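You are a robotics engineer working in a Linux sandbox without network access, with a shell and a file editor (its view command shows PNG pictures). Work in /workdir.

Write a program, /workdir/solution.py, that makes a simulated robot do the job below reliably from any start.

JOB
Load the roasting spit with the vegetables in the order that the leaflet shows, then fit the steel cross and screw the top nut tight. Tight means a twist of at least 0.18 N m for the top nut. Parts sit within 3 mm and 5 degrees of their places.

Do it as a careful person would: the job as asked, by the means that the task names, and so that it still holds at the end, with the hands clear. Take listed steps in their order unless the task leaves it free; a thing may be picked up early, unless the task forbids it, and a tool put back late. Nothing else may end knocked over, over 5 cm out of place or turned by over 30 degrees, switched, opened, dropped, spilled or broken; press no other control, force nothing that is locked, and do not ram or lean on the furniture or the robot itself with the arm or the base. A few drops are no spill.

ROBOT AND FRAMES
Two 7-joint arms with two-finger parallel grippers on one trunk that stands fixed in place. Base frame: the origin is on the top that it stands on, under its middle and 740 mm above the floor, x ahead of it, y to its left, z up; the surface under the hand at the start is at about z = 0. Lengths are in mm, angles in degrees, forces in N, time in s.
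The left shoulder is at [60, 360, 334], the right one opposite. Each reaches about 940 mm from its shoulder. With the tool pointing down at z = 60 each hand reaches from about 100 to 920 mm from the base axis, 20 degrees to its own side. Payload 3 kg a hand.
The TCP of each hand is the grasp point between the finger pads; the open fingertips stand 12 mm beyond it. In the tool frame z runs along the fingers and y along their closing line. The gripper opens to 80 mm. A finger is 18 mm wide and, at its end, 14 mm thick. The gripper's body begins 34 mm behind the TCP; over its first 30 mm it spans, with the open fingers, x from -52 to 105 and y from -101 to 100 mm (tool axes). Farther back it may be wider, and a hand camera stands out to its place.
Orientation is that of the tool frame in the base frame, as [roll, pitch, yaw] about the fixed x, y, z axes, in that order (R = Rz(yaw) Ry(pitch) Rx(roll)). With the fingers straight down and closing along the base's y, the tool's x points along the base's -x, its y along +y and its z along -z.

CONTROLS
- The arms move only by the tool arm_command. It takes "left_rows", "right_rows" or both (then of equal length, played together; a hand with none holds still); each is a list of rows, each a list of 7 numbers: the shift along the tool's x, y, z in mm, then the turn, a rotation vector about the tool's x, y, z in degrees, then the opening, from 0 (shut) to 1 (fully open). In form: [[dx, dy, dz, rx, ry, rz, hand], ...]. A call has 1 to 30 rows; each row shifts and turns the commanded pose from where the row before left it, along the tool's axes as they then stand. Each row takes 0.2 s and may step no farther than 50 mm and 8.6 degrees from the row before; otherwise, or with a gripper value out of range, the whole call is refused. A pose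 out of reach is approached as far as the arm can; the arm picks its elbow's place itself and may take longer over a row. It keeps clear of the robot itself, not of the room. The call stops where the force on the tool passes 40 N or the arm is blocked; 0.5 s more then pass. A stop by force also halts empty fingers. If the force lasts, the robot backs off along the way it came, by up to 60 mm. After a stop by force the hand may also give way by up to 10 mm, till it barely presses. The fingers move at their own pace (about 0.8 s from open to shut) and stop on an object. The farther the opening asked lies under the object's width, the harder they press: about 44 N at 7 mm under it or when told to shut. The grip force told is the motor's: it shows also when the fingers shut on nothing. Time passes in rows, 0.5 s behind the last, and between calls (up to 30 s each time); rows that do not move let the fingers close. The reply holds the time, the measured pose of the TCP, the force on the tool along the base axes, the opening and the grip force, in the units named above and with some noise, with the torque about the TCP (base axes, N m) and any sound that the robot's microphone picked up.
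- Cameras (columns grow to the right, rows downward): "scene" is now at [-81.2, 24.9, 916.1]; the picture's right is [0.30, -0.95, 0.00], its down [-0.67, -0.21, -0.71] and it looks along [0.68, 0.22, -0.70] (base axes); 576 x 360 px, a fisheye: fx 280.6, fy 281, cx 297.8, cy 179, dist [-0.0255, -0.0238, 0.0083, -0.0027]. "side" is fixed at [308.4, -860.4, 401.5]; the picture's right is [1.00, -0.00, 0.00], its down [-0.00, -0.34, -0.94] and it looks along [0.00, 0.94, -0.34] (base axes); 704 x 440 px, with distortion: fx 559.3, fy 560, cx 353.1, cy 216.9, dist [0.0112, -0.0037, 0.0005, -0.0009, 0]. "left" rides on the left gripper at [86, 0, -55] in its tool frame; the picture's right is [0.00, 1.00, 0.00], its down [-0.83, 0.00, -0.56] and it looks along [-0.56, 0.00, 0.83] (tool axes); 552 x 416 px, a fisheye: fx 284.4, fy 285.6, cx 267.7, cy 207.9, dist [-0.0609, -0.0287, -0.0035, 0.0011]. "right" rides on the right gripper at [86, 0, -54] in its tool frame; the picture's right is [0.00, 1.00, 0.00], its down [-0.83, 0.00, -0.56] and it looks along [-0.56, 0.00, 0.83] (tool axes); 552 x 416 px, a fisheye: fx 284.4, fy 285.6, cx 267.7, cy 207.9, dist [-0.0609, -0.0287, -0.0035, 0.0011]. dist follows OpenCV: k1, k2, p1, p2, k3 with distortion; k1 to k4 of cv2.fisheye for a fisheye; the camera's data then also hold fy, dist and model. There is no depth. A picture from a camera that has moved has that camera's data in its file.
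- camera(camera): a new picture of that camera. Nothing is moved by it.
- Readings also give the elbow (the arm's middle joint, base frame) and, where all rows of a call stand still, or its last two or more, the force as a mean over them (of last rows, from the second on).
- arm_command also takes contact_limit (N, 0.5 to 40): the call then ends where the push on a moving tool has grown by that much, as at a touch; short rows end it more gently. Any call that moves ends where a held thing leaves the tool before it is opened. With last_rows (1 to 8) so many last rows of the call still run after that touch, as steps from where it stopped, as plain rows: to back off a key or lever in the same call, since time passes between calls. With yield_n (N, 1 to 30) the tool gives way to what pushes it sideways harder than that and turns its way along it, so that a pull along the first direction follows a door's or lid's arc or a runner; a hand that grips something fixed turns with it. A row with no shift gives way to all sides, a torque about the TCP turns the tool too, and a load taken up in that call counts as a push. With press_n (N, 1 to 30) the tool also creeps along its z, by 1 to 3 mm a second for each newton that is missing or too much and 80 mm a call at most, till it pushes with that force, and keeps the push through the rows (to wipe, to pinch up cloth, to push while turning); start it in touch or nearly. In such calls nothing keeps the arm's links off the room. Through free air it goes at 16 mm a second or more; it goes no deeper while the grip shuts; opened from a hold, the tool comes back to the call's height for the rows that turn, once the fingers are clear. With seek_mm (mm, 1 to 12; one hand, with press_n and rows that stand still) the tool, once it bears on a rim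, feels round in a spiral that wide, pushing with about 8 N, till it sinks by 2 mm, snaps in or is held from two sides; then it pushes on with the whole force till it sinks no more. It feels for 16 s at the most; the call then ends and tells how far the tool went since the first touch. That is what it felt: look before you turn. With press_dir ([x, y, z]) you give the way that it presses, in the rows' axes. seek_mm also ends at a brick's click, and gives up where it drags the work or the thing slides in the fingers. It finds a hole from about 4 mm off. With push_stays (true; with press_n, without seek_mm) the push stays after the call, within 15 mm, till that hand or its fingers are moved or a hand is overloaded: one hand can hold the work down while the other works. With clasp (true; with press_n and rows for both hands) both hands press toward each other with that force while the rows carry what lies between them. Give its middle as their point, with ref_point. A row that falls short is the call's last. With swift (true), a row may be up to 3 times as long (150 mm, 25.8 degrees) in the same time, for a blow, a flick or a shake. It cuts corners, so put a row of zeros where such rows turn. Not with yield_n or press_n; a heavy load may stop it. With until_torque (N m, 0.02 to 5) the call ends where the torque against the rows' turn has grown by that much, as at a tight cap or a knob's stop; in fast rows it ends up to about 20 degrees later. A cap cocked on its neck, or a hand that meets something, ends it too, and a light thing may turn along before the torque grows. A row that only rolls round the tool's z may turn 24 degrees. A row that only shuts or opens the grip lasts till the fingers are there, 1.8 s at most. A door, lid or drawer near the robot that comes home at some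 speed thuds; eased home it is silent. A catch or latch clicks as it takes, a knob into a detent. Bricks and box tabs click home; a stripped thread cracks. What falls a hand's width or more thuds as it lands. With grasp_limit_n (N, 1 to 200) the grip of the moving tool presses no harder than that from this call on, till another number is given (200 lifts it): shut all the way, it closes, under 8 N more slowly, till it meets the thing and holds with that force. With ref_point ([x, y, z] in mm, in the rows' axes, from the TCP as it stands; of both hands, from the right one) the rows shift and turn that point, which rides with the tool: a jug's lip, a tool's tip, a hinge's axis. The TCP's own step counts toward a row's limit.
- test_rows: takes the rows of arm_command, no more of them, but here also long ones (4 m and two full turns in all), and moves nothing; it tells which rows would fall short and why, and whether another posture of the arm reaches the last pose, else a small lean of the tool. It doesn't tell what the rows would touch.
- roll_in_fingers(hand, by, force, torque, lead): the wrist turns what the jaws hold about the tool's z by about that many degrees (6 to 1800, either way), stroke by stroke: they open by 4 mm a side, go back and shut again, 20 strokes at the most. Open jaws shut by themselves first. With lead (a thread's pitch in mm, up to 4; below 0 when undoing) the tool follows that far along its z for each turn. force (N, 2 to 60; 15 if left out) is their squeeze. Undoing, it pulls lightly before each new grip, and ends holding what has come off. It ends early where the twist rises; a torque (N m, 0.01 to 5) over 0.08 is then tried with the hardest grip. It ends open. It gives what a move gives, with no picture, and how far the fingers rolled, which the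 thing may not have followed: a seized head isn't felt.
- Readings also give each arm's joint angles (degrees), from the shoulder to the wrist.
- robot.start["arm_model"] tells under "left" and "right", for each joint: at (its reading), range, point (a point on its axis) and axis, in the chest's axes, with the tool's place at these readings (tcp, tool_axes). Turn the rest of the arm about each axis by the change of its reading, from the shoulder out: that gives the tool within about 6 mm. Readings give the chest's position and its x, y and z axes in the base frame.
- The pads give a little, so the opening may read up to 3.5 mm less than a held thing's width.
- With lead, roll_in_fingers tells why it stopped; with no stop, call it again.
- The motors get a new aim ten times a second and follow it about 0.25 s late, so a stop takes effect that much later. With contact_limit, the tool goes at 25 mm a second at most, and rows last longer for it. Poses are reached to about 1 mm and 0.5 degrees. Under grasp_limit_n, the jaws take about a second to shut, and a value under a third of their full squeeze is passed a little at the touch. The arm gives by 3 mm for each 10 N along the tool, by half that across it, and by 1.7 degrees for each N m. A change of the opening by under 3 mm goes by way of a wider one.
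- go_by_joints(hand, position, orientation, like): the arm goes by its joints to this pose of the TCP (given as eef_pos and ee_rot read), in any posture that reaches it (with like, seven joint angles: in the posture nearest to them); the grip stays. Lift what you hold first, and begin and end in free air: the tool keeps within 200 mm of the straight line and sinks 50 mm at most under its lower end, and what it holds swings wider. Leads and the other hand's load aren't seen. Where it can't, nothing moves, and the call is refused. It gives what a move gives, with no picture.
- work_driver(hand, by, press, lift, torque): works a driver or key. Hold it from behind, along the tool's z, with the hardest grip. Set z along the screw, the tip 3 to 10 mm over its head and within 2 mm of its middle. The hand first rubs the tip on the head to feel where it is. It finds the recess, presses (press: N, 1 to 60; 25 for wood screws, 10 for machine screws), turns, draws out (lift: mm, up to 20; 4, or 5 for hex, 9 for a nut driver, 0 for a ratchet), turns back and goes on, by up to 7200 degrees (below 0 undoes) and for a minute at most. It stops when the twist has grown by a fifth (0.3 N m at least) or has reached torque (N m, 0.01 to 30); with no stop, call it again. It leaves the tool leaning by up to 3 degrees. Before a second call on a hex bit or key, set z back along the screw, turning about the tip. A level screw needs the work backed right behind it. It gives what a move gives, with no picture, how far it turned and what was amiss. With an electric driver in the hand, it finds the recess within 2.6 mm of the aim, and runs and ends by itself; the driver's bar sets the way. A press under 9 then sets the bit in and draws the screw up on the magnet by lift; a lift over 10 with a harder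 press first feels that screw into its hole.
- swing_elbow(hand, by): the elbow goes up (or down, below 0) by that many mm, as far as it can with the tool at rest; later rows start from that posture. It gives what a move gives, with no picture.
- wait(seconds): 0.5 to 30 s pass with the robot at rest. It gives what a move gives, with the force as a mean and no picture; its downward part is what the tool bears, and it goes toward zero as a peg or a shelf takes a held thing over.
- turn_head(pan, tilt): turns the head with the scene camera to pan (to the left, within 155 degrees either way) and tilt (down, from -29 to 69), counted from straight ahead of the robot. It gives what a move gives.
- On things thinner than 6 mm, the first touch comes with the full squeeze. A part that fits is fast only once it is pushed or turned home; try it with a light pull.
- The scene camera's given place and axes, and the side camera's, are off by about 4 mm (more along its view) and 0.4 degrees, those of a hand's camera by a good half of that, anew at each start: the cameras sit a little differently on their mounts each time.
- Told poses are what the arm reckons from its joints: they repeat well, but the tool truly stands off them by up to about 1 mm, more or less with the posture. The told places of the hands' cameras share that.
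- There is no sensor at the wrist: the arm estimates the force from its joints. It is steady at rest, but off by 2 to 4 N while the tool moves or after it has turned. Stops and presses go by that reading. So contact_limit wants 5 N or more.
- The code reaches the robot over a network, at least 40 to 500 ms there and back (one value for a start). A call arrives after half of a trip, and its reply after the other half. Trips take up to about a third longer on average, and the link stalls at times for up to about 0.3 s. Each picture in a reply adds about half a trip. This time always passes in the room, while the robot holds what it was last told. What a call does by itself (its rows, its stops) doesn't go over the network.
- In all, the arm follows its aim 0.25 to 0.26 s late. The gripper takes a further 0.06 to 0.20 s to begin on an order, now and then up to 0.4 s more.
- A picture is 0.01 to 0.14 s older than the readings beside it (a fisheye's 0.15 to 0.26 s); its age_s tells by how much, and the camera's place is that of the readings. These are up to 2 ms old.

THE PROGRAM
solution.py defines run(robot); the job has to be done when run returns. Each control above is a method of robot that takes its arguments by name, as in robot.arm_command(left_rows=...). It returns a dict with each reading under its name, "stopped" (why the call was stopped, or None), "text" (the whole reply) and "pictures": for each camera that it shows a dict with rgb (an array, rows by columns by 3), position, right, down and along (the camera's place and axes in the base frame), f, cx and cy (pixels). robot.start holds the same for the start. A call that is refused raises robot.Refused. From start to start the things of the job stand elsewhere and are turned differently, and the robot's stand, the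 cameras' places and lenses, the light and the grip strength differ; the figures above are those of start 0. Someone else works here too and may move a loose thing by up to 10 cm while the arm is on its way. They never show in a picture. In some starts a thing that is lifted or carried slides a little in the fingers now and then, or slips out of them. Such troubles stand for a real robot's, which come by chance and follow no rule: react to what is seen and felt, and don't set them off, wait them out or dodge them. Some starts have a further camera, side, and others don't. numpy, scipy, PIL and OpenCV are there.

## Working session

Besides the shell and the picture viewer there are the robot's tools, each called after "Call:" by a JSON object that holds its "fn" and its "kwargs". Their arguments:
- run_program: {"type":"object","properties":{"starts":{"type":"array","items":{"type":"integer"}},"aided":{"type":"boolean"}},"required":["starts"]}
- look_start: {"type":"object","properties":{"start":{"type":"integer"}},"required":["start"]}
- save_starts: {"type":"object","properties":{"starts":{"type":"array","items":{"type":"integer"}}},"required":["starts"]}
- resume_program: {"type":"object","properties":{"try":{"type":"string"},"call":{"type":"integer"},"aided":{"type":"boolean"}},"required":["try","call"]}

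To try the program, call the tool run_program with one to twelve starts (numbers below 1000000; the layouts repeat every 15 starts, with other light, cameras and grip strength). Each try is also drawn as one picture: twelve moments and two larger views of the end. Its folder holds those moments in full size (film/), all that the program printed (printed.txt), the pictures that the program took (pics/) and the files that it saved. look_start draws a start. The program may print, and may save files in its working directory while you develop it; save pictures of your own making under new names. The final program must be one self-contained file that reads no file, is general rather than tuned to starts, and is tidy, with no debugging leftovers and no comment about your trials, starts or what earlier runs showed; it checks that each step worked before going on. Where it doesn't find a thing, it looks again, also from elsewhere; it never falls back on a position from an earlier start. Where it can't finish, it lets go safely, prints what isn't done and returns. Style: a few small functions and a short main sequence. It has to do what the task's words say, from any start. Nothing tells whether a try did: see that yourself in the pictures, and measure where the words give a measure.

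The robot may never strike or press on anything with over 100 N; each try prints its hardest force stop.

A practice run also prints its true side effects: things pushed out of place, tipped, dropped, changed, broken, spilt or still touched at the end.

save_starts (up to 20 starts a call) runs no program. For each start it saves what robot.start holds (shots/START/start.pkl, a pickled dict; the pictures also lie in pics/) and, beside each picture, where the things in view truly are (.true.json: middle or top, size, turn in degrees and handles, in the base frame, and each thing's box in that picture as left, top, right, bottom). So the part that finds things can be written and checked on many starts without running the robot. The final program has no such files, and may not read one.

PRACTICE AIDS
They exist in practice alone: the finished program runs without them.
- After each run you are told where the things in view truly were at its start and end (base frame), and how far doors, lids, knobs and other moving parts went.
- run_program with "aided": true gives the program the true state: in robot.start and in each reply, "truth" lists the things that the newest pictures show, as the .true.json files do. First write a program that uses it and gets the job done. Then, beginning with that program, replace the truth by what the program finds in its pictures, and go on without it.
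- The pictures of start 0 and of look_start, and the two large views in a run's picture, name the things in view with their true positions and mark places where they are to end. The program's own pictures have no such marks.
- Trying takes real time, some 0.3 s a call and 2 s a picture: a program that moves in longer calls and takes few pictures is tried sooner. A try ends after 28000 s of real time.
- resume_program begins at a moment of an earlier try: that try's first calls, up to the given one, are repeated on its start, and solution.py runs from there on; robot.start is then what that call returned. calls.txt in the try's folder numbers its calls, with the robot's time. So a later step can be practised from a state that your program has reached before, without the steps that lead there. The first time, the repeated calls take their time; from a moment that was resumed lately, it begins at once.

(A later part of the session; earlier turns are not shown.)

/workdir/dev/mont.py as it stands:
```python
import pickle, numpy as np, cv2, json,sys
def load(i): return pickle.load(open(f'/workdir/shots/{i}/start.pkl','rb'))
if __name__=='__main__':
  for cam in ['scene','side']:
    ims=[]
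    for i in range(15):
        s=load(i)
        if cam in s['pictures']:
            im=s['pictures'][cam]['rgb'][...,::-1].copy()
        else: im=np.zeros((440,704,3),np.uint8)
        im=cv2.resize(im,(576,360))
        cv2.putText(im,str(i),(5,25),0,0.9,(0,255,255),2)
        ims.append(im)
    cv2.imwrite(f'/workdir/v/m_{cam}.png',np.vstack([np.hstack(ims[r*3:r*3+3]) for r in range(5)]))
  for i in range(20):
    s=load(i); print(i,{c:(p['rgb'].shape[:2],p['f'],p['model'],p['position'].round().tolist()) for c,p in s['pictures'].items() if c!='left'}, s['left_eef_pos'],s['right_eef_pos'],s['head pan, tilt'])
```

View /workdir/v/m_scene.png

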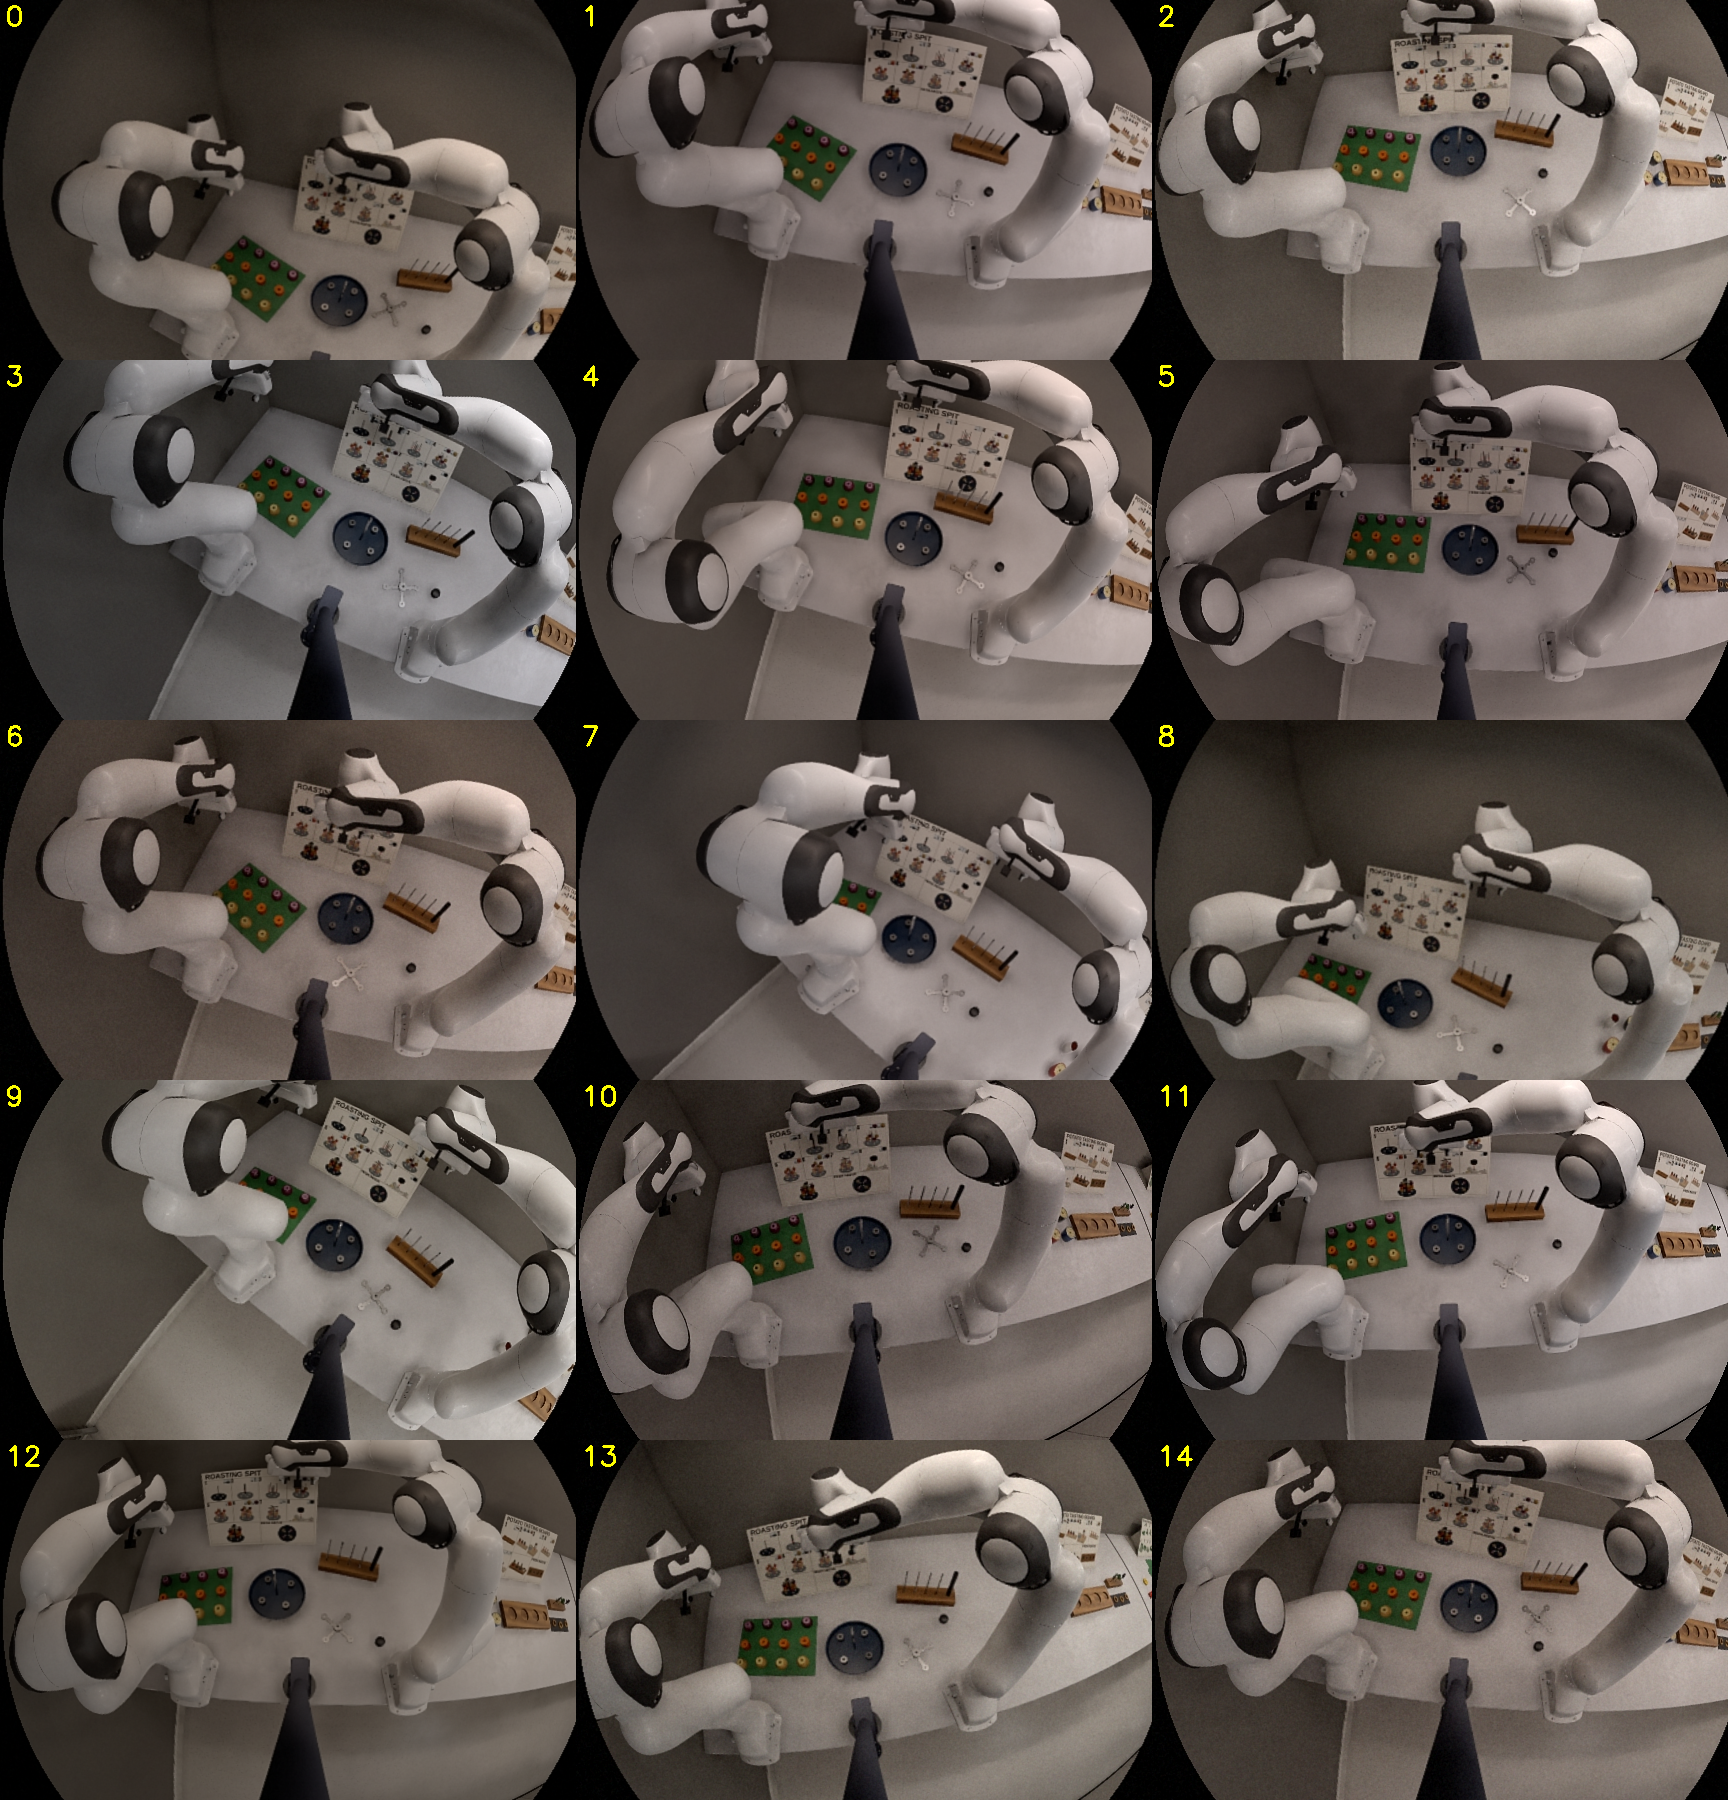

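View /workdir/v/m_side.png

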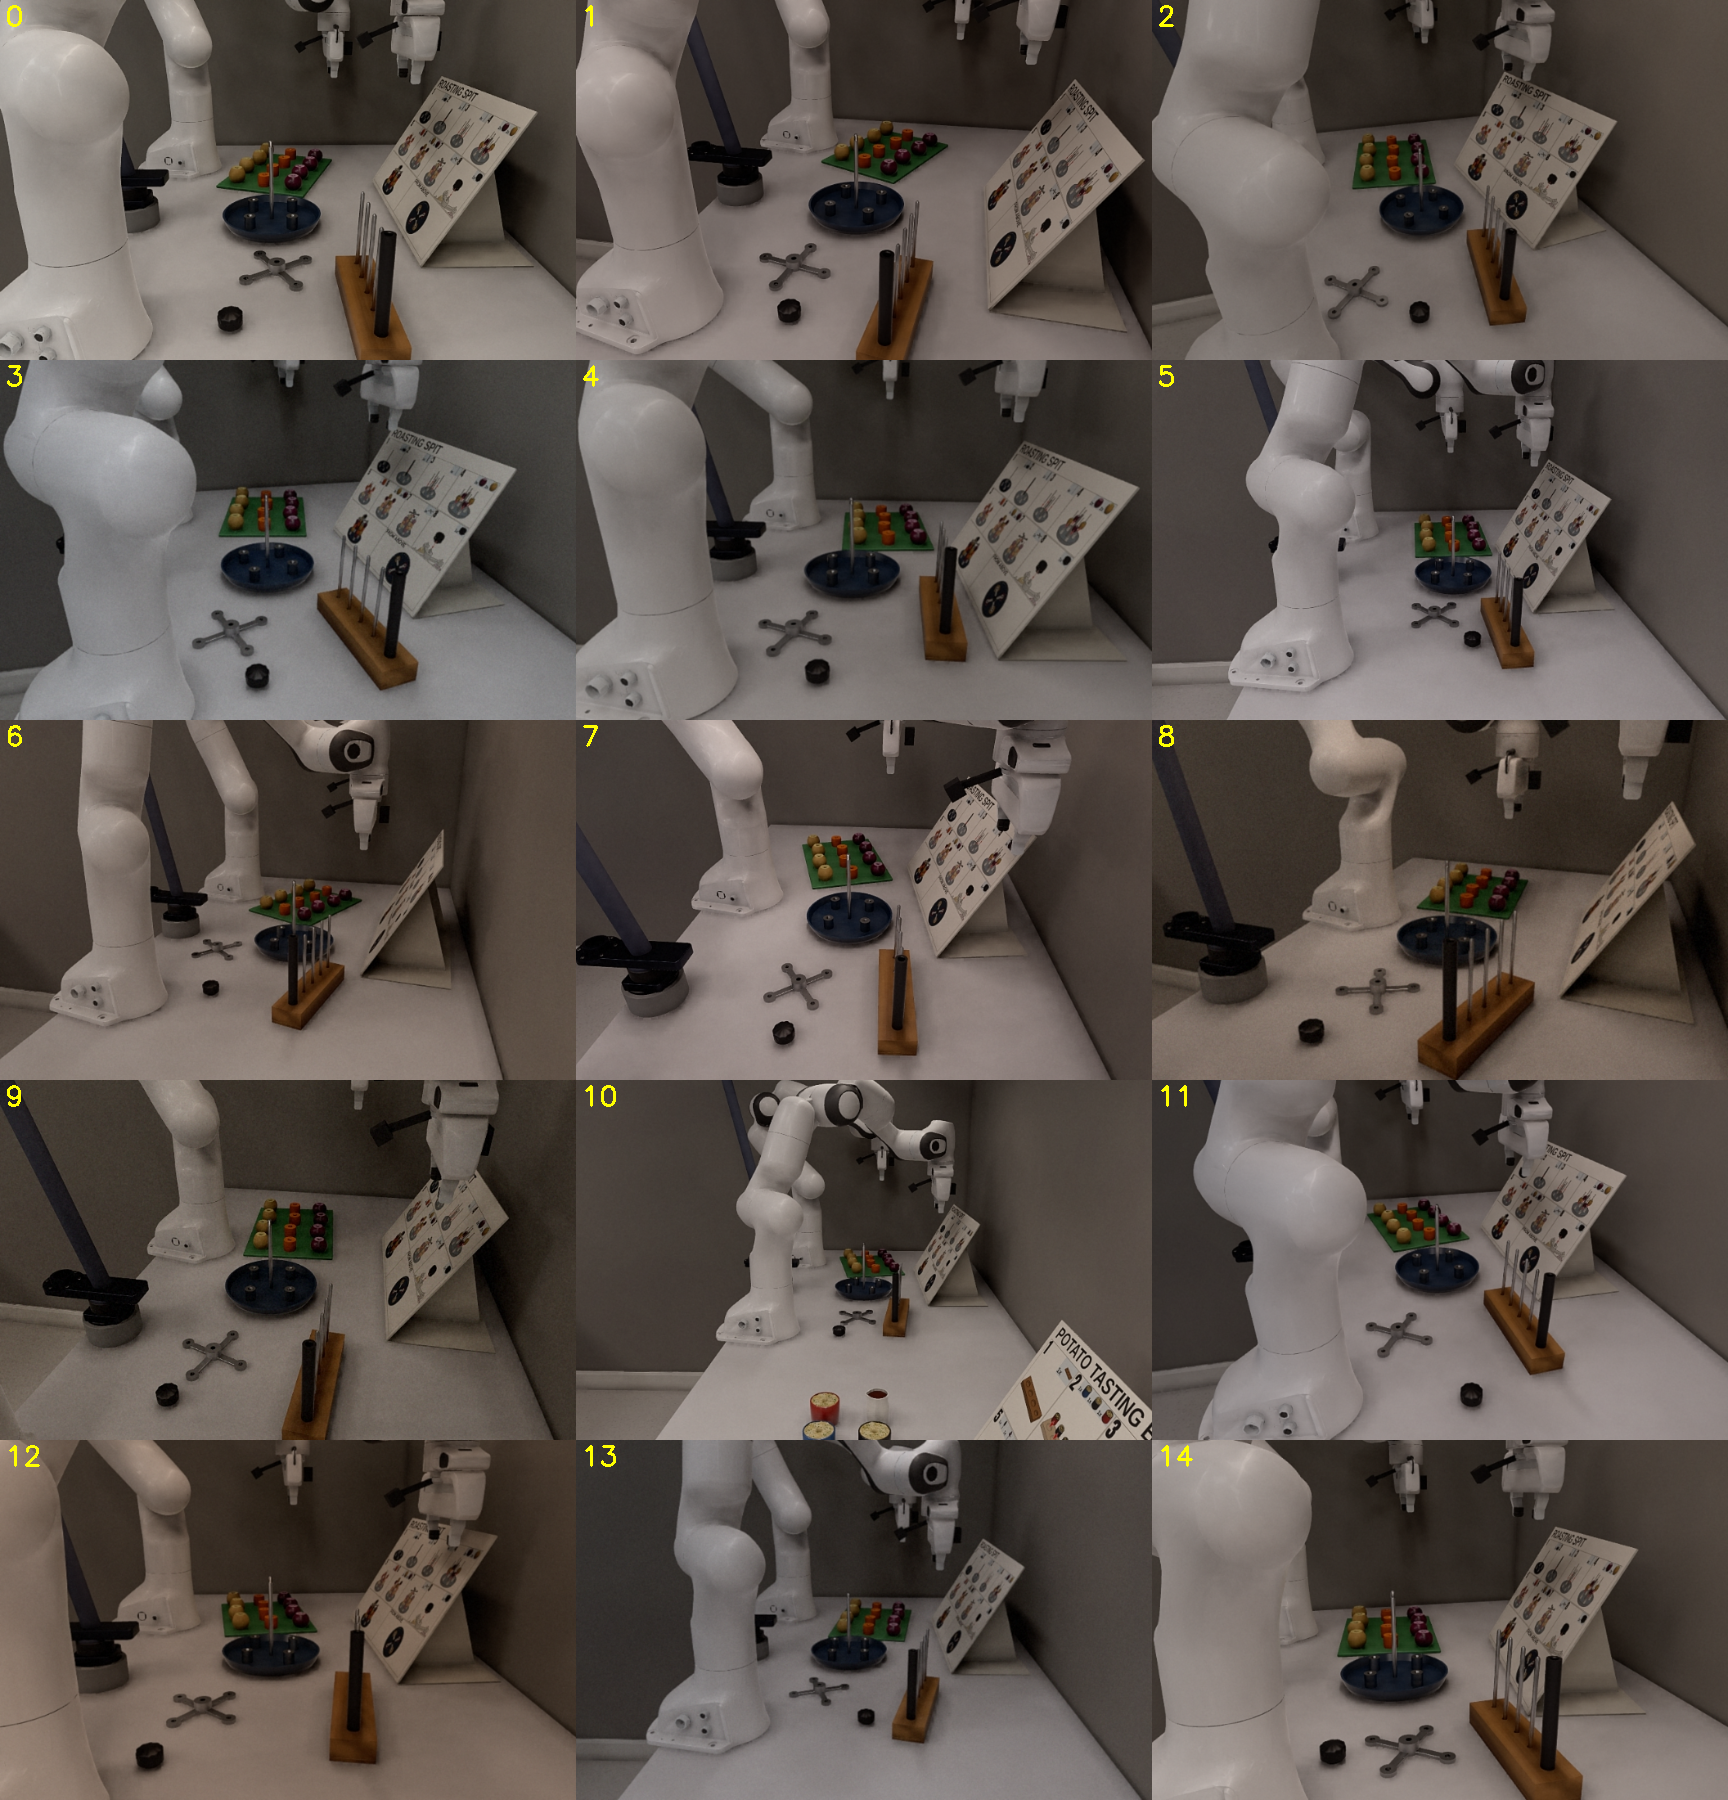

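```bash
cd /workdir; cat > dev/tt.py <<'E'
import json,glob
def things(i):
    out={}
    for f in glob.glob(f'/workdir/shots/{i}/pics/*.true.json'):
        for t in json.load(open(f))['things']:
            out[(t['name'],tuple(t.get('centre',t.get('top',[]))))]=t
    return list(out.values())
if __name__=='__main__':
  for i in range(20):
    print('start',i)
    T=things(i)
    for n in sorted({t['name'] for t in T}):
        L=[t for t in T if t['name']==n]
        print('  ',n,L[0]['size'],[([int(x) for x in t['centre']],t['yaw'],t['tilt']) for t in L], {k for t in L for k in t}-{'name','centre','size','yaw','tilt','foot_top_z','box'} or '')
E
python3 dev/tt.py
python3 - <<'E'
import sys; sys.path.insert(0,'dev')
from mont import *
ims=[]
for i in range(15):
    im=load(i)['pictures']['right']['rgb'][::-1,::-1,::-1].copy()
    im=np.clip(im*1.7,0,255).astype(np.uint8)
    cv2.putText(im,str(i),(5,25),0,0.9,(0,255,255),2)
    ims.append(im)
cv2.imwrite('v/m_right.png',np.vstack([np.hstack(ims[r*3:r*3+3]) for r in range(5)]))
E
```

```text
start 0
   carrot chunk [33.0, 33.0, 28.0] [([259, 194, 22], -108.0, 0), ([278, 268, 22], -28.0, 0), ([307, 338, 22], 52.0, 0)] 
   new potato [39.0, 39.0, 38.0] [([190, 220, 27], -108.0, 0), ([208, 294, 27], -28.0, 0), ([238, 365, 27], 52.0, 0)] 
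   post sleeve [18.0, 18.0, 135.0] [([427, -395, 101], -88.0, 0)] 
   red onion [40.0, 40.0, 34.0] [([329, 168, 25], -108.0, 0), ([347, 242, 25], -28.0, 0), ([376, 312, 25], 52.0, 0), ([395, 386, 25], 132.0, 0)] 
   skewer [6.0, 6.0, 150.0] [([423, -229, 81], -88.0, 2), ([424, -269, 81], -88.0, 2), ([425, -309, 81], -88.0, 2), ([427, -349, 81], -88.0, 2)] 
   spit pan [198.0, 198.0, 176.0] [([282, -10, 88], -91.0, 0)] 
start 1
   carrot chunk [33.0, 33.0, 28.0] [([244, 200, 22], -114.0, 0), ([269, 272, 22], -34.0, 0), ([305, 339, 22], 46.0, 0)] 
   new potato [39.0, 39.0, 38.0] [([177, 232, 27], -114.0, 0), ([202, 304, 27], -34.0, 0), ([238, 372, 27], 46.0, 0)] 
   post sleeve [18.0, 18.0, 135.0] [([389, -399, 101], -97.0, 0)] 
   red onion [40.0, 40.0, 34.0] [([311, 168, 25], -114.0, 0), ([335, 240, 25], -34.0, 0), ([371, 307, 25], 46.0, 0), ([396, 379, 25], 126.0, 0)] 
   skewer [6.0, 6.0, 150.0] [([410, -235, 81], -97.0, 2), ([405, -275, 81], -97.0, 2), ([401, -314, 81], -97.0, 2), ([396, -354, 81], -97.0, 2)] 
   spit pan [198.0, 198.0, 176.0] [([271, -25, 88], -99.0, 0)] 
start 2
   carrot chunk [33.0, 33.0, 28.0] [([313, 163, 22], -99.0, 0), ([319, 239, 22], -19.0, 0), ([337, 313, 22], 61.0, 0)] 
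   new potato [39.0, 39.0, 38.0] [([240, 177, 27], -99.0, 0), ([247, 253, 27], -19.0, 0), ([265, 328, 27], 61.0, 0)] 
   post sleeve [18.0, 18.0, 135.0] [([405, -348, 101], -100.0, 0)] 
   red onion [40.0, 40.0, 34.0] [([386, 148, 25], -99.0, 0), ([392, 224, 25], -19.0, 0), ([410, 298, 25], 61.0, 0), ([416, 374, 25], 141.0, 0)] 
   skewer [6.0, 6.0, 150.0] [([435, -185, 81], -100.0, 2), ([428, -225, 81], -100.0, 2), ([421, -264, 81], -100.0, 2), ([414, -304, 81], -100.0, 2)] 
   spit pan [198.0, 198.0, 176.0] [([342, -23, 88], -88.0, 0)] 
start 3
   carrot chunk [33.0, 33.0, 28.0] [([314, 205, 22], -102.0, 0), ([323, 281, 22], -22.0, 0), ([345, 354, 22], 58.0, 0)] 
   new potato [39.0, 39.0, 38.0] [([242, 223, 27], -102.0, 0), ([251, 299, 27], -22.0, 0), ([273, 372, 27], 58.0, 0)] 
   post sleeve [18.0, 18.0, 135.0] [([413, -355, 101], -81.0, 0)] 
   red onion [40.0, 40.0, 34.0] [([386, 188, 25], -102.0, 0), ([395, 263, 25], -22.0, 0), ([416, 336, 25], 58.0, 0), ([426, 412, 25], 138.0, 0)] 
   skewer [6.0, 6.0, 150.0] [([390, -191, 81], -81.0, 2), ([396, -231, 81], -81.0, 2), ([402, -270, 81], -81.0, 2), ([408, -310, 81], -81.0, 2)] 
   spit pan [198.0, 198.0, 176.0] [([287, -13, 88], -81.0, 0)] 
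start 4
   carrot chunk [33.0, 33.0, 28.0] [([333, 170, 22], -85.0, 0), ([321, 246, 22], -5.0, 0), ([321, 322, 22], 75.0, 0)] 
   new potato [39.0, 39.0, 38.0] [([259, 167, 27], -85.0, 0), ([247, 243, 27], -5.0, 0), ([247, 319, 27], 75.0, 0)] 
   post sleeve [18.0, 18.0, 135.0] [([425, -258, 101], -91.0, 0)] 
   red onion [40.0, 40.0, 34.0] [([407, 174, 25], -85.0, 0), ([395, 249, 25], -5.0, 0), ([395, 325, 25], 75.0, 0), ([383, 400, 25], 155.0, 0)] 
   skewer [6.0, 6.0, 150.0] [([428, -93, 81], -91.0, 2), ([428, -133, 81], -91.0, 2), ([427, -173, 81], -91.0, 2), ([427, -213, 81], -91.0, 2)] 
   spit pan [198.0, 198.0, 176.0] [([261, -20, 88], -83.0, 0)] 
start 5
   carrot chunk [33.0, 33.0, 28.0] [([367, 167, 22], -90.0, 0), ([360, 243, 22], -10.0, 0), ([365, 319, 22], 70.0, 0)] 
   new potato [39.0, 39.0, 38.0] [([293, 169, 27], -90.0, 0), ([286, 245, 27], -10.0, 0), ([291, 321, 27], 70.0, 0)] 
   post sleeve [18.0, 18.0, 135.0] [([439, -380, 101], -87.0, 0)] 
   red onion [40.0, 40.0, 34.0] [([441, 164, 25], -90.0, 0), ([434, 240, 25], -10.0, 0), ([439, 316, 25], 70.0, 0), ([433, 392, 25], 150.0, 0)] 
   skewer [6.0, 6.0, 150.0] [([432, -215, 81], -87.0, 2), ([434, -255, 81], -87.0, 2), ([436, -295, 81], -87.0, 2), ([438, -334, 81], -87.0, 2)] 
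   spit pan [198.0, 198.0, 176.0] [([349, -20, 88], -100.0, 0)] 
start 6
   carrot chunk [33.0, 33.0, 28.0] [([247, 182, 22], -115.0, 0), ([274, 253, 22], -35.0, 0), ([312, 319, 22], 45.0, 0)] 
   new potato [39.0, 39.0, 38.0] [([181, 216, 27], -115.0, 0), ([209, 287, 27], -35.0, 0), ([247, 353, 27], 45.0, 0)] 
   post sleeve [18.0, 18.0, 135.0] [([392, -352, 101], -104.0, 0)] 
   red onion [40.0, 40.0, 34.0] [([313, 147, 25], -115.0, 0), ([340, 218, 25], -35.0, 0), ([378, 284, 25], 45.0, 0), ([405, 356, 25], 125.0, 0)] 
   skewer [6.0, 6.0, 150.0] [([433, -192, 81], -104.0, 2), ([423, -231, 81], -104.0, 2), ([414, -270, 81], -104.0, 2), ([404, -309, 81], -104.0, 2)] 
   spit pan [198.0, 198.0, 176.0] [([322, -35, 88], -87.0, 0)] 
start 7
   carrot chunk [33.0, 33.0, 28.0] [([300, 478, 22], -72.0, 0), ([271, 549, 22], 8.0, 0), ([254, 623, 22], 88.0, 0)] 
   new potato [39.0, 39.0, 38.0] [([229, 459, 27], -72.0, 0), ([200, 529, 27], 8.0, 0), ([183, 603, 27], 88.0, 0)] 
   post sleeve [18.0, 18.0, 135.0] [([431, -64, 101], -88.0, 0)] 
   red onion [40.0, 40.0, 34.0] [([371, 498, 25], -72.0, 0), ([343, 568, 25], 8.0, 0), ([326, 642, 25], 88.0, 0), ([297, 713, 25], 168.0, 0)] 
   skewer [6.0, 6.0, 150.0] [([426, 102, 81], -88.0, 2), ([428, 62, 81], -88.0, 2), ([429, 22, 81], -88.0, 2), ([431, -18, 81], -88.0, 2)] 
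   spit pan [198.0, 198.0, 176.0] [([318, 265, 88], -92.0, 0)] 
start 8
   carrot chunk [33.0, 33.0, 28.0] [([259, 476, 22], -89.0, 0), ([252, 552, 22], -9.0, 0), ([256, 628, 22], 71.0, 0)] 
   new potato [39.0, 39.0, 38.0] [([185, 478, 27], -89.0, 0), ([177, 554, 27], -9.0, 0), ([182, 630, 27], 71.0, 0)] 
   post sleeve [18.0, 18.0, 135.0] [([389, -53, 101], -106.0, 0)] 
   red onion [40.0, 40.0, 34.0] [([333, 474, 25], -89.0, 0), ([326, 550, 25], -9.0, 0), ([330, 626, 25], 71.0, 0), ([323, 702, 25], 151.0, 0)] 
   skewer [6.0, 6.0, 150.0] [([437, 106, 81], -106.0, 2), ([426, 67, 81], -106.0, 2), ([415, 29, 81], -106.0, 2), ([404, -9, 81], -106.0, 2)] 
   spit pan [198.0, 198.0, 176.0] [([278, 269, 88], -83.0, 0)] 
start 9
   carrot chunk [33.0, 33.0, 28.0] [([279, 365, 22], -86.0, 0), ([267, 440, 22], -6.0, 0), ([267, 517, 22], 74.0, 0)] 
   new potato [39.0, 39.0, 38.0] [([205, 362, 27], -86.0, 0), ([193, 438, 27], -6.0, 0), ([193, 514, 27], 74.0, 0)] 
   post sleeve [18.0, 18.0, 135.0] [([395, -168, 101], -94.0, 0)] 
   red onion [40.0, 40.0, 34.0] [([353, 368, 25], -86.0, 0), ([341, 443, 25], -6.0, 0), ([341, 519, 25], 74.0, 0), ([329, 595, 25], 154.0, 0)] 
   skewer [6.0, 6.0, 150.0] [([407, -3, 81], -94.0, 2), ([405, -43, 81], -94.0, 2), ([402, -83, 81], -94.0, 2), ([399, -123, 81], -94.0, 2)] 
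   spit pan [198.0, 198.0, 176.0] [([270, 177, 88], -81.0, 0)] 
start 10
   carrot chunk [33.0, 33.0, 28.0] [([339, 203, 22], -80.0, 0), ([320, 277, 22], 0.0, 0), ([313, 353, 22], 80.0, 0)] 
   new potato [39.0, 39.0, 38.0] [([266, 193, 27], -80.0, 0), ([247, 267, 27], 0.0, 0), ([239, 343, 27], 80.0, 0)] 
   post sleeve [18.0, 18.0, 135.0] [([394, -362, 101], -97.0, 0)] 
   red onion [40.0, 40.0, 34.0] [([413, 213, 25], -80.0, 0), ([394, 287, 25], 0.0, 0), ([386, 363, 25], 80.0, 0), ([367, 437, 25], 160.0, 0)] 
   skewer [6.0, 6.0, 150.0] [([415, -198, 81], -97.0, 2), ([410, -237, 81], -97.0, 2), ([405, -277, 81], -97.0, 2), ([401, -317, 81], -97.0, 2)] 
   spit pan [198.0, 198.0, 176.0] [([299, -22, 88], -105.0, 0)] 
start 11
   carrot chunk [33.0, 33.0, 28.0] [([336, 191, 22], -79.0, 0), ([317, 265, 22], 1.0, 0), ([308, 341, 22], 81.0, 0)] 
   new potato [39.0, 39.0, 38.0] [([263, 180, 27], -79.0, 0), ([243, 254, 27], 1.0, 0), ([235, 330, 27], 81.0, 0)] 
   post sleeve [18.0, 18.0, 135.0] [([430, -340, 101], -87.0, 0)] 
   red onion [40.0, 40.0, 34.0] [([410, 202, 25], -79.0, 0), ([390, 275, 25], 1.0, 0), ([382, 351, 25], 81.0, 0), ([362, 425, 25], 161.0, 0)] 
   skewer [6.0, 6.0, 150.0] [([422, -175, 81], -87.0, 2), ([425, -215, 81], -87.0, 2), ([427, -255, 81], -87.0, 2), ([429, -295, 81], -87.0, 2)] 
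   spit pan [198.0, 198.0, 176.0] [([320, -4, 88], -88.0, 0)] 
start 12
   carrot chunk [33.0, 33.0, 28.0] [([315, 289, 22], -83.0, 0), ([300, 364, 22], -3.0, 0), ([297, 440, 22], 77.0, 0)] 
   new potato [39.0, 39.0, 38.0] [([241, 283, 27], -83.0, 0), ([226, 358, 27], -3.0, 0), ([223, 434, 27], 77.0, 0)] 
   post sleeve [18.0, 18.0, 135.0] [([420, -246, 101], -100.0, 0)] 
   red onion [40.0, 40.0, 34.0] [([389, 295, 25], -83.0, 0), ([374, 369, 25], -3.0, 0), ([370, 446, 25], 77.0, 0), ([355, 520, 25], 157.0, 0)] 
   skewer [6.0, 6.0, 150.0] [([450, -83, 81], -100.0, 2), ([443, -123, 81], -100.0, 2), ([436, -162, 81], -100.0, 2), ([430, -201, 81], -100.0, 2)] 
   spit pan [198.0, 198.0, 176.0] [([313, 89, 88], -99.0, 0)] 
start 13
   carrot chunk [33.0, 33.0, 28.0] [([311, 158, 22], -97.0, 0), ([315, 234, 22], -17.0, 0), ([330, 309, 22], 63.0, 0)] 
   new potato [39.0, 39.0, 38.0] [([238, 170, 27], -97.0, 0), ([242, 246, 27], -17.0, 0), ([257, 321, 27], 63.0, 0)] 
   post sleeve [18.0, 18.0, 135.0] [([404, -377, 101], -104.0, 0)] 
   red onion [40.0, 40.0, 34.0] [([384, 146, 25], -97.0, 0), ([388, 222, 25], -17.0, 0), ([403, 296, 25], 63.0, 0), ([407, 373, 25], 143.0, 0)] 
   skewer [6.0, 6.0, 150.0] [([444, -216, 81], -104.0, 2), ([435, -255, 81], -104.0, 2), ([426, -294, 81], -104.0, 2), ([416, -333, 81], -104.0, 2)] 
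   spit pan [198.0, 198.0, 176.0] [([264, -7, 88], -89.0, 0)] 
start 14
   carrot chunk [33.0, 33.0, 28.0] [([292, 176, 22], -96.0, 0), ([294, 252, 22], -16.0, 0), ([309, 327, 22], 64.0, 0)] 
   new potato [39.0, 39.0, 38.0] [([219, 187, 27], -96.0, 0), ([221, 263, 27], -16.0, 0), ([235, 338, 27], 64.0, 0)] 
   post sleeve [18.0, 18.0, 135.0] [([406, -389, 101], -87.0, 0)] 
   red onion [40.0, 40.0, 34.0] [([365, 165, 25], -96.0, 0), ([367, 241, 25], -16.0, 0), ([382, 316, 25], 64.0, 0), ([384, 392, 25], 144.0, 0)] 
   skewer [6.0, 6.0, 150.0] [([399, -223, 81], -87.0, 2), ([401, -263, 81], -87.0, 2), ([403, -303, 81], -87.0, 2), ([405, -343, 81], -87.0, 2)] 
   spit pan [198.0, 198.0, 176.0] [([275, -15, 88], -100.0, 0)] 
start 15
   carrot chunk [33.0, 33.0, 28.0] [([259, 194, 22], -108.0, 0), ([278, 268, 22], -28.0, 0), ([307, 338, 22], 52.0, 0)] 
   new potato [39.0, 39.0, 38.0] [([190, 220, 27], -108.0, 0), ([208, 294, 27], -28.0, 0), ([238, 365, 27], 52.0, 0)] 
   post sleeve [18.0, 18.0, 135.0] [([427, -395, 101], -88.0, 0)] 
   red onion [40.0, 40.0, 34.0] [([329, 168, 25], -108.0, 0), ([347, 242, 25], -28.0, 0), ([376, 312, 25], 52.0, 0), ([395, 386, 25], 132.0, 0)] 
   skewer [6.0, 6.0, 150.0] [([423, -229, 81], -88.0, 2), ([424, -269, 81], -88.0, 2), ([425, -309, 81], -88.0, 2), ([427, -349, 81], -88.0, 2)] 
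   spit pan [198.0, 198.0, 176.0] [([282, -10, 88], -91.0, 0)] 
start 16
   carrot chunk [33.0, 33.0, 28.0] [([244, 200, 22], -114.0, 0), ([269, 272, 22], -34.0, 0), ([305, 339, 22], 46.0, 0)] 
   new potato [39.0, 39.0, 38.0] [([177, 232, 27], -114.0, 0), ([202, 304, 27], -34.0, 0), ([238, 372, 27], 46.0, 0)] 
   post sleeve [18.0, 18.0, 135.0] [([389, -399, 101], -97.0, 0)] 
   red onion [40.0, 40.0, 34.0] [([311, 168, 25], -114.0, 0), ([335, 240, 25], -34.0, 0), ([371, 307, 25], 46.0, 0), ([396, 379, 25], 126.0, 0)] 
   skewer [6.0, 6.0, 150.0] [([410, -235, 81], -97.0, 2), ([405, -275, 81], -97.0, 2), ([401, -314, 81], -97.0, 2), ([396, -354, 81], -97.0, 2)] 
   spit pan [198.0, 198.0, 176.0] [([271, -25, 88], -99.0, 0)] 
start 17
   carrot chunk [33.0, 33.0, 28.0] [([313, 163, 22], -99.0, 0), ([319, 239, 22], -19.0, 0), ([337, 313, 22], 61.0, 0)] 
   new potato [39.0, 39.0, 38.0] [([240, 177, 27], -99.0, 0), ([247, 253, 27], -19.0, 0), ([265, 328, 27], 61.0, 0)] 
   post sleeve [18.0, 18.0, 135.0] [([405, -348, 101], -100.0, 0)] 
   red onion [40.0, 40.0, 34.0] [([386, 148, 25], -99.0, 0), ([392, 224, 25], -19.0, 0), ([410, 298, 25], 61.0, 0), ([416, 374, 25], 141.0, 0)] 
   skewer [6.0, 6.0, 150.0] [([435, -185, 81], -100.0, 2), ([428, -225, 81], -100.0, 2), ([421, -264, 81], -100.0, 2), ([414, -304, 81], -100.0, 2)] 
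   spit pan [198.0, 198.0, 176.0] [([342, -23, 88], -88.0, 0)] 
start 18
   carrot chunk [33.0, 33.0, 28.0] [([314, 206, 22], -102.0, 0), ([323, 281, 22], -22.0, 0), ([344, 354, 22], 58.0, 0)] 
   new potato [39.0, 39.0, 38.0] [([242, 223, 27], -102.0, 0), ([251, 299, 27], -22.0, 0), ([273, 372, 27], 58.0, 0)] 
   post sleeve [18.0, 18.0, 135.0] [([413, -355, 101], -81.0, 0)] 
   red onion [40.0, 40.0, 34.0] [([386, 188, 25], -102.0, 0), ([395, 263, 25], -22.0, 0), ([416, 337, 25], 58.0, 0), ([426, 412, 25], 138.0, 0)] 
   skewer [6.0, 6.0, 150.0] [([390, -191, 81], -81.0, 2), ([396, -231, 81], -81.0, 2), ([402, -270, 81], -81.0, 2), ([408, -310, 81], -81.0, 2)] 
   spit pan [198.0, 198.0, 176.0] [([287, -12, 88], -81.0, 0)] 
start 19
   carrot chunk [33.0, 33.0, 28.0] [([333, 170, 22], -85.0, 0), ([321, 246, 22], -5.0, 0), ([321, 322, 22], 75.0, 0)] 
   new potato [39.0, 39.0, 38.0] [([259, 167, 27], -85.0, 0), ([247, 243, 27], -5.0, 0), ([247, 319, 27], 75.0, 0)] 
   post sleeve [18.0, 18.0, 135.0] [([425, -258, 101], -91.0, 0)] 
   red onion [40.0, 40.0, 34.0] [([407, 174, 25], -85.0, 0), ([395, 249, 25], -5.0, 0), ([395, 325, 25], 75.0, 0), ([383, 400, 25], 155.0, 0)] 
   skewer [6.0, 6.0, 150.0] [([428, -93, 81], -91.0, 2), ([428, -133, 81], -91.0, 2), ([427, -173, 81], -91.0, 2), ([427, -213, 81], -91.0, 2)] 
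   spit pan [198.0, 198.0, 176.0] [([261, -20, 88], -83.0, 0)] 
```

View /workdir/v/m_right.png

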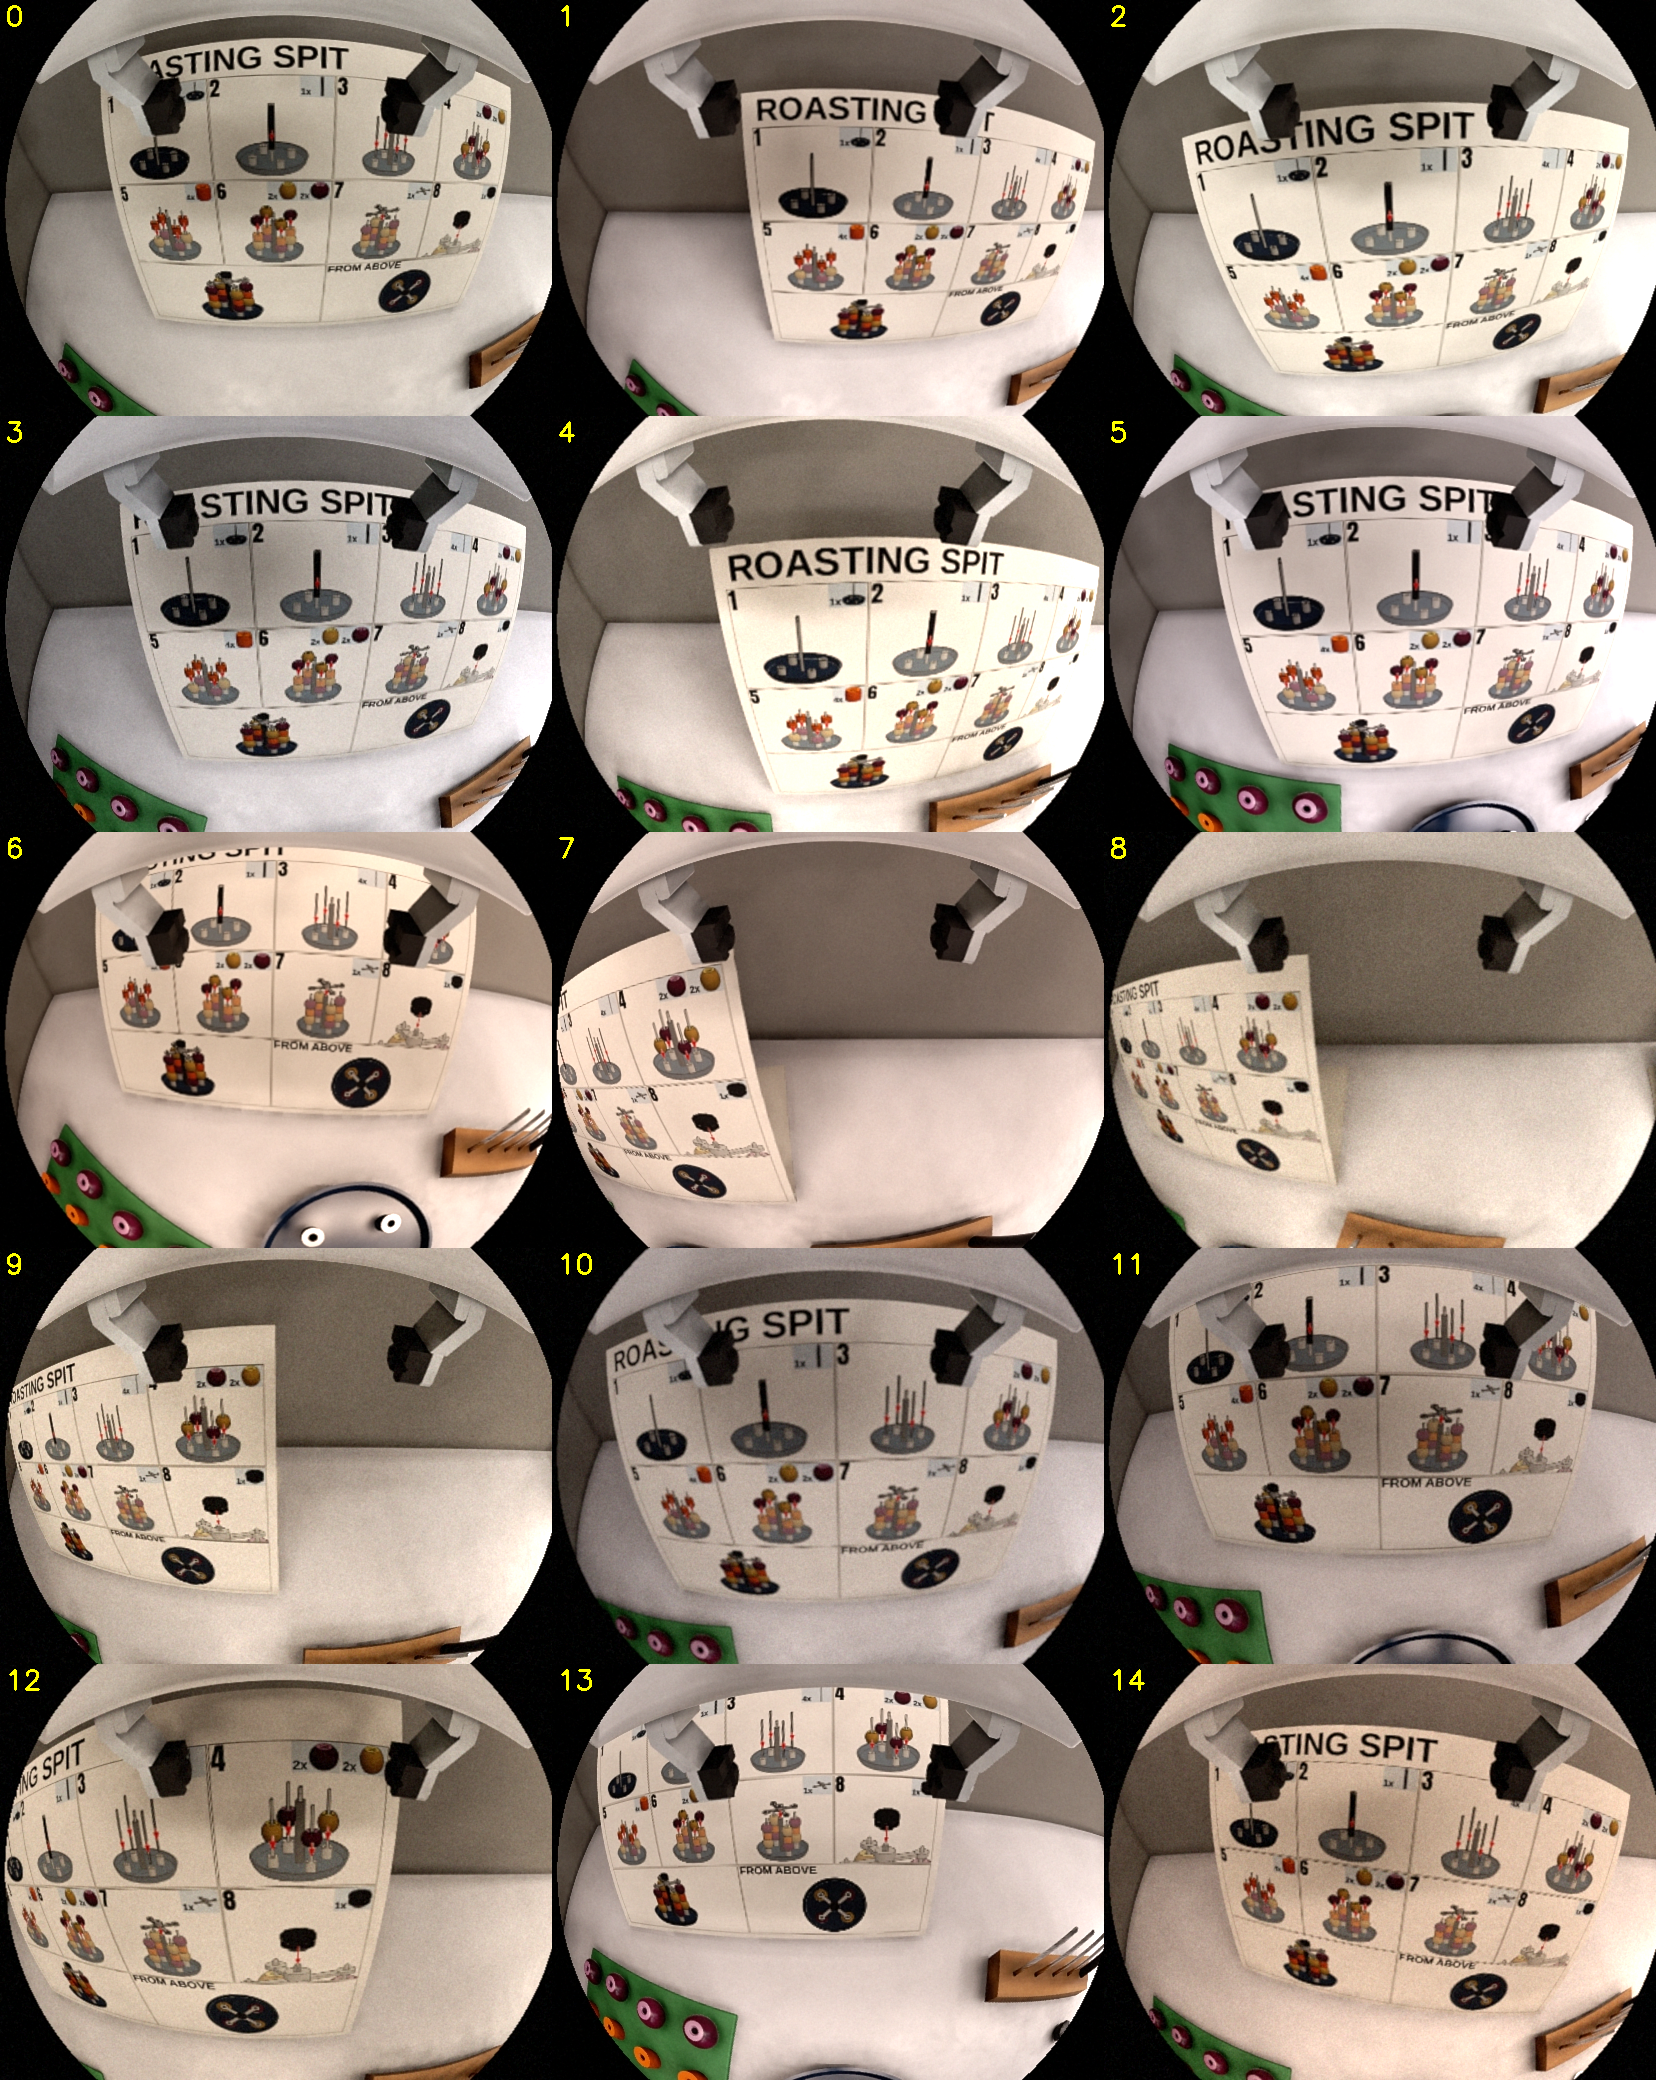

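```bash
cd /workdir; cat > dev/lib0.py <<'E'
import numpy as np, cv2, pickle, time
from scipy.spatial.transform import Rotation as Rot
np.set_printoptions(precision=2, suppress=True, linewidth=160)
def Rz(a): return Rot.from_euler('z',a,degrees=True).as_matrix()
def Ry(a): return Rot.from_euler('y',a,degrees=True).as_matrix()
def Rx(a): return Rot.from_euler('x',a,degrees=True).as_matrix()
DOWN=np.diag([-1.,1,-1])
def att(yaw=0,tilt=0):
    "fingers point toward azimuth yaw, tilt from straight down; tilt>0 puts camera under"
    return Rz(yaw)@Ry(-tilt)@DOWN
CAM=np.array([86,0,-55.]); CAMDIR=np.array([-0.564,0,0.826])
class B:
    def __init__(s,robot):
        s.r=robot; s.last=robot.start; s.n=0; s.log=[]
    def pose(s,h):
        return np.array(s.last[h+'_eef_pos']), Rot.from_euler('xyz',s.last[h+'_ee_rot'],degrees=True).as_matrix()
    def move(s,h,p=None,R=None,g=1.0,step=45,astep=8,**kw):
        p0,R0=s.pose(h)
        p=p0 if p is None else np.array(p,float); R=R0 if R is None else R
        rv=Rot.from_matrix(R0.T@R).as_rotvec(degrees=True)
        n=int(max(1,np.ceil(np.linalg.norm(p-p0)/step),np.ceil(np.linalg.norm(rv)/astep)))
        rows=[];Rc=R0
        for i in range(n):
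            rows.append([*map(float,Rc.T@(p-p0)/n),*map(float,rv/n),g]); Rc=Rc@Rot.from_rotvec(rv/n,degrees=True).as_matrix()
        for i in range(0,n,30):
            t=time.time()
            s.last=s.r.arm_command(**{h+'_rows':rows[i:i+30]},**kw)
            if s.last['stopped']: break
        p1,R1=s.pose(h)
        print(h,'move',p,'err',p1-p,'ang %.2f'%np.degrees(Rot.from_matrix(R1.T@R).magnitude()),'F',s.last[h+'_force'],'w',s.last[h+'_gripper_width'],'q',s.last[h+'_joint angles'],s.last['stopped'],'t',s.last['clock'],'real %.1f'%(time.time()-t))
        return s.last
    def look(s,h,target,dist,R,name):
        p=np.array(target)-R@(CAM+dist*CAMDIR)
        s.move(h,p,R); return s.snap(h,name)
    def snap(s,cam,name):
        r=s.r.camera(camera=cam)
        d={k:v for k,v in s.last.items() if k!='pictures'}
        d.update({k:v for k,v in r.items() if k!='pictures'})
        d['pic']=dict(r['pictures'][cam]); d['cam']=cam
        pickle.dump(d,open(f's_{s.n:03d}_{name}.pkl','wb')); s.n+=1
        return r
E
cat > dev/e1.py <<'E'
def run(robot):
    b=B(robot)
    r=b.move('right',[480,0,330]); print(r['text'], r.keys(), list(r['pictures']))
    r=b.move('right',[520,-100,250],att(0,10))
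    r=b.snap('right','leaf'); print(r['text'],r.keys())
    b.move('right',[530,60,200],att(0,5)); b.snap('right','leaf')
    b.move('right',[520,40,150],att(0,0)); b.snap('right','leaf')
    b.move('right',[480,0,300],att(0,0))
    b.move('right',[300,-10,230],att(0,0)); b.snap('right','pan')
    b.move('right',[380,-10,220],att(0,-20)); b.snap('right','pan')
    b.move('right',[427,-395,200],att(0,0)); b.snap('right','rack')
    b.move('right',[425,-290,200],att(0,0)); b.snap('right','rack')
    b.move('right',[330,-240,200],att(0,-10)); b.snap('right','cross')
    b.move('left',[360,240,150],att(0,-20)); b.snap('left','veg')
    b.move('left',[290,230,80],att(0,0)); b.snap('left','veg')
    b.move('left',[350,250,300],att(0,0))
    b.move('right',[400,-400,300],att(0,0))
    b.snap('side','hand'); 
    b.move('right',[330,-560,260],att(0,0))
    b.snap('side','hand'); 
    b.move('right',[330,-560,260],att(-90,0))
    b.snap('side','hand'); 
    print(robot.turn_head(pan=0,tilt=65)['text'])
    b.snap('scene','all')
    print(robot.test_rows(left_rows=[[0,0,0,0,-70,0,1],[0,0,0,0,0,180,1],[800,0,0,0,0,0,1]]))
E
cat dev/lib0.py dev/e1.py > solution.py
```

```text
(no output)
```

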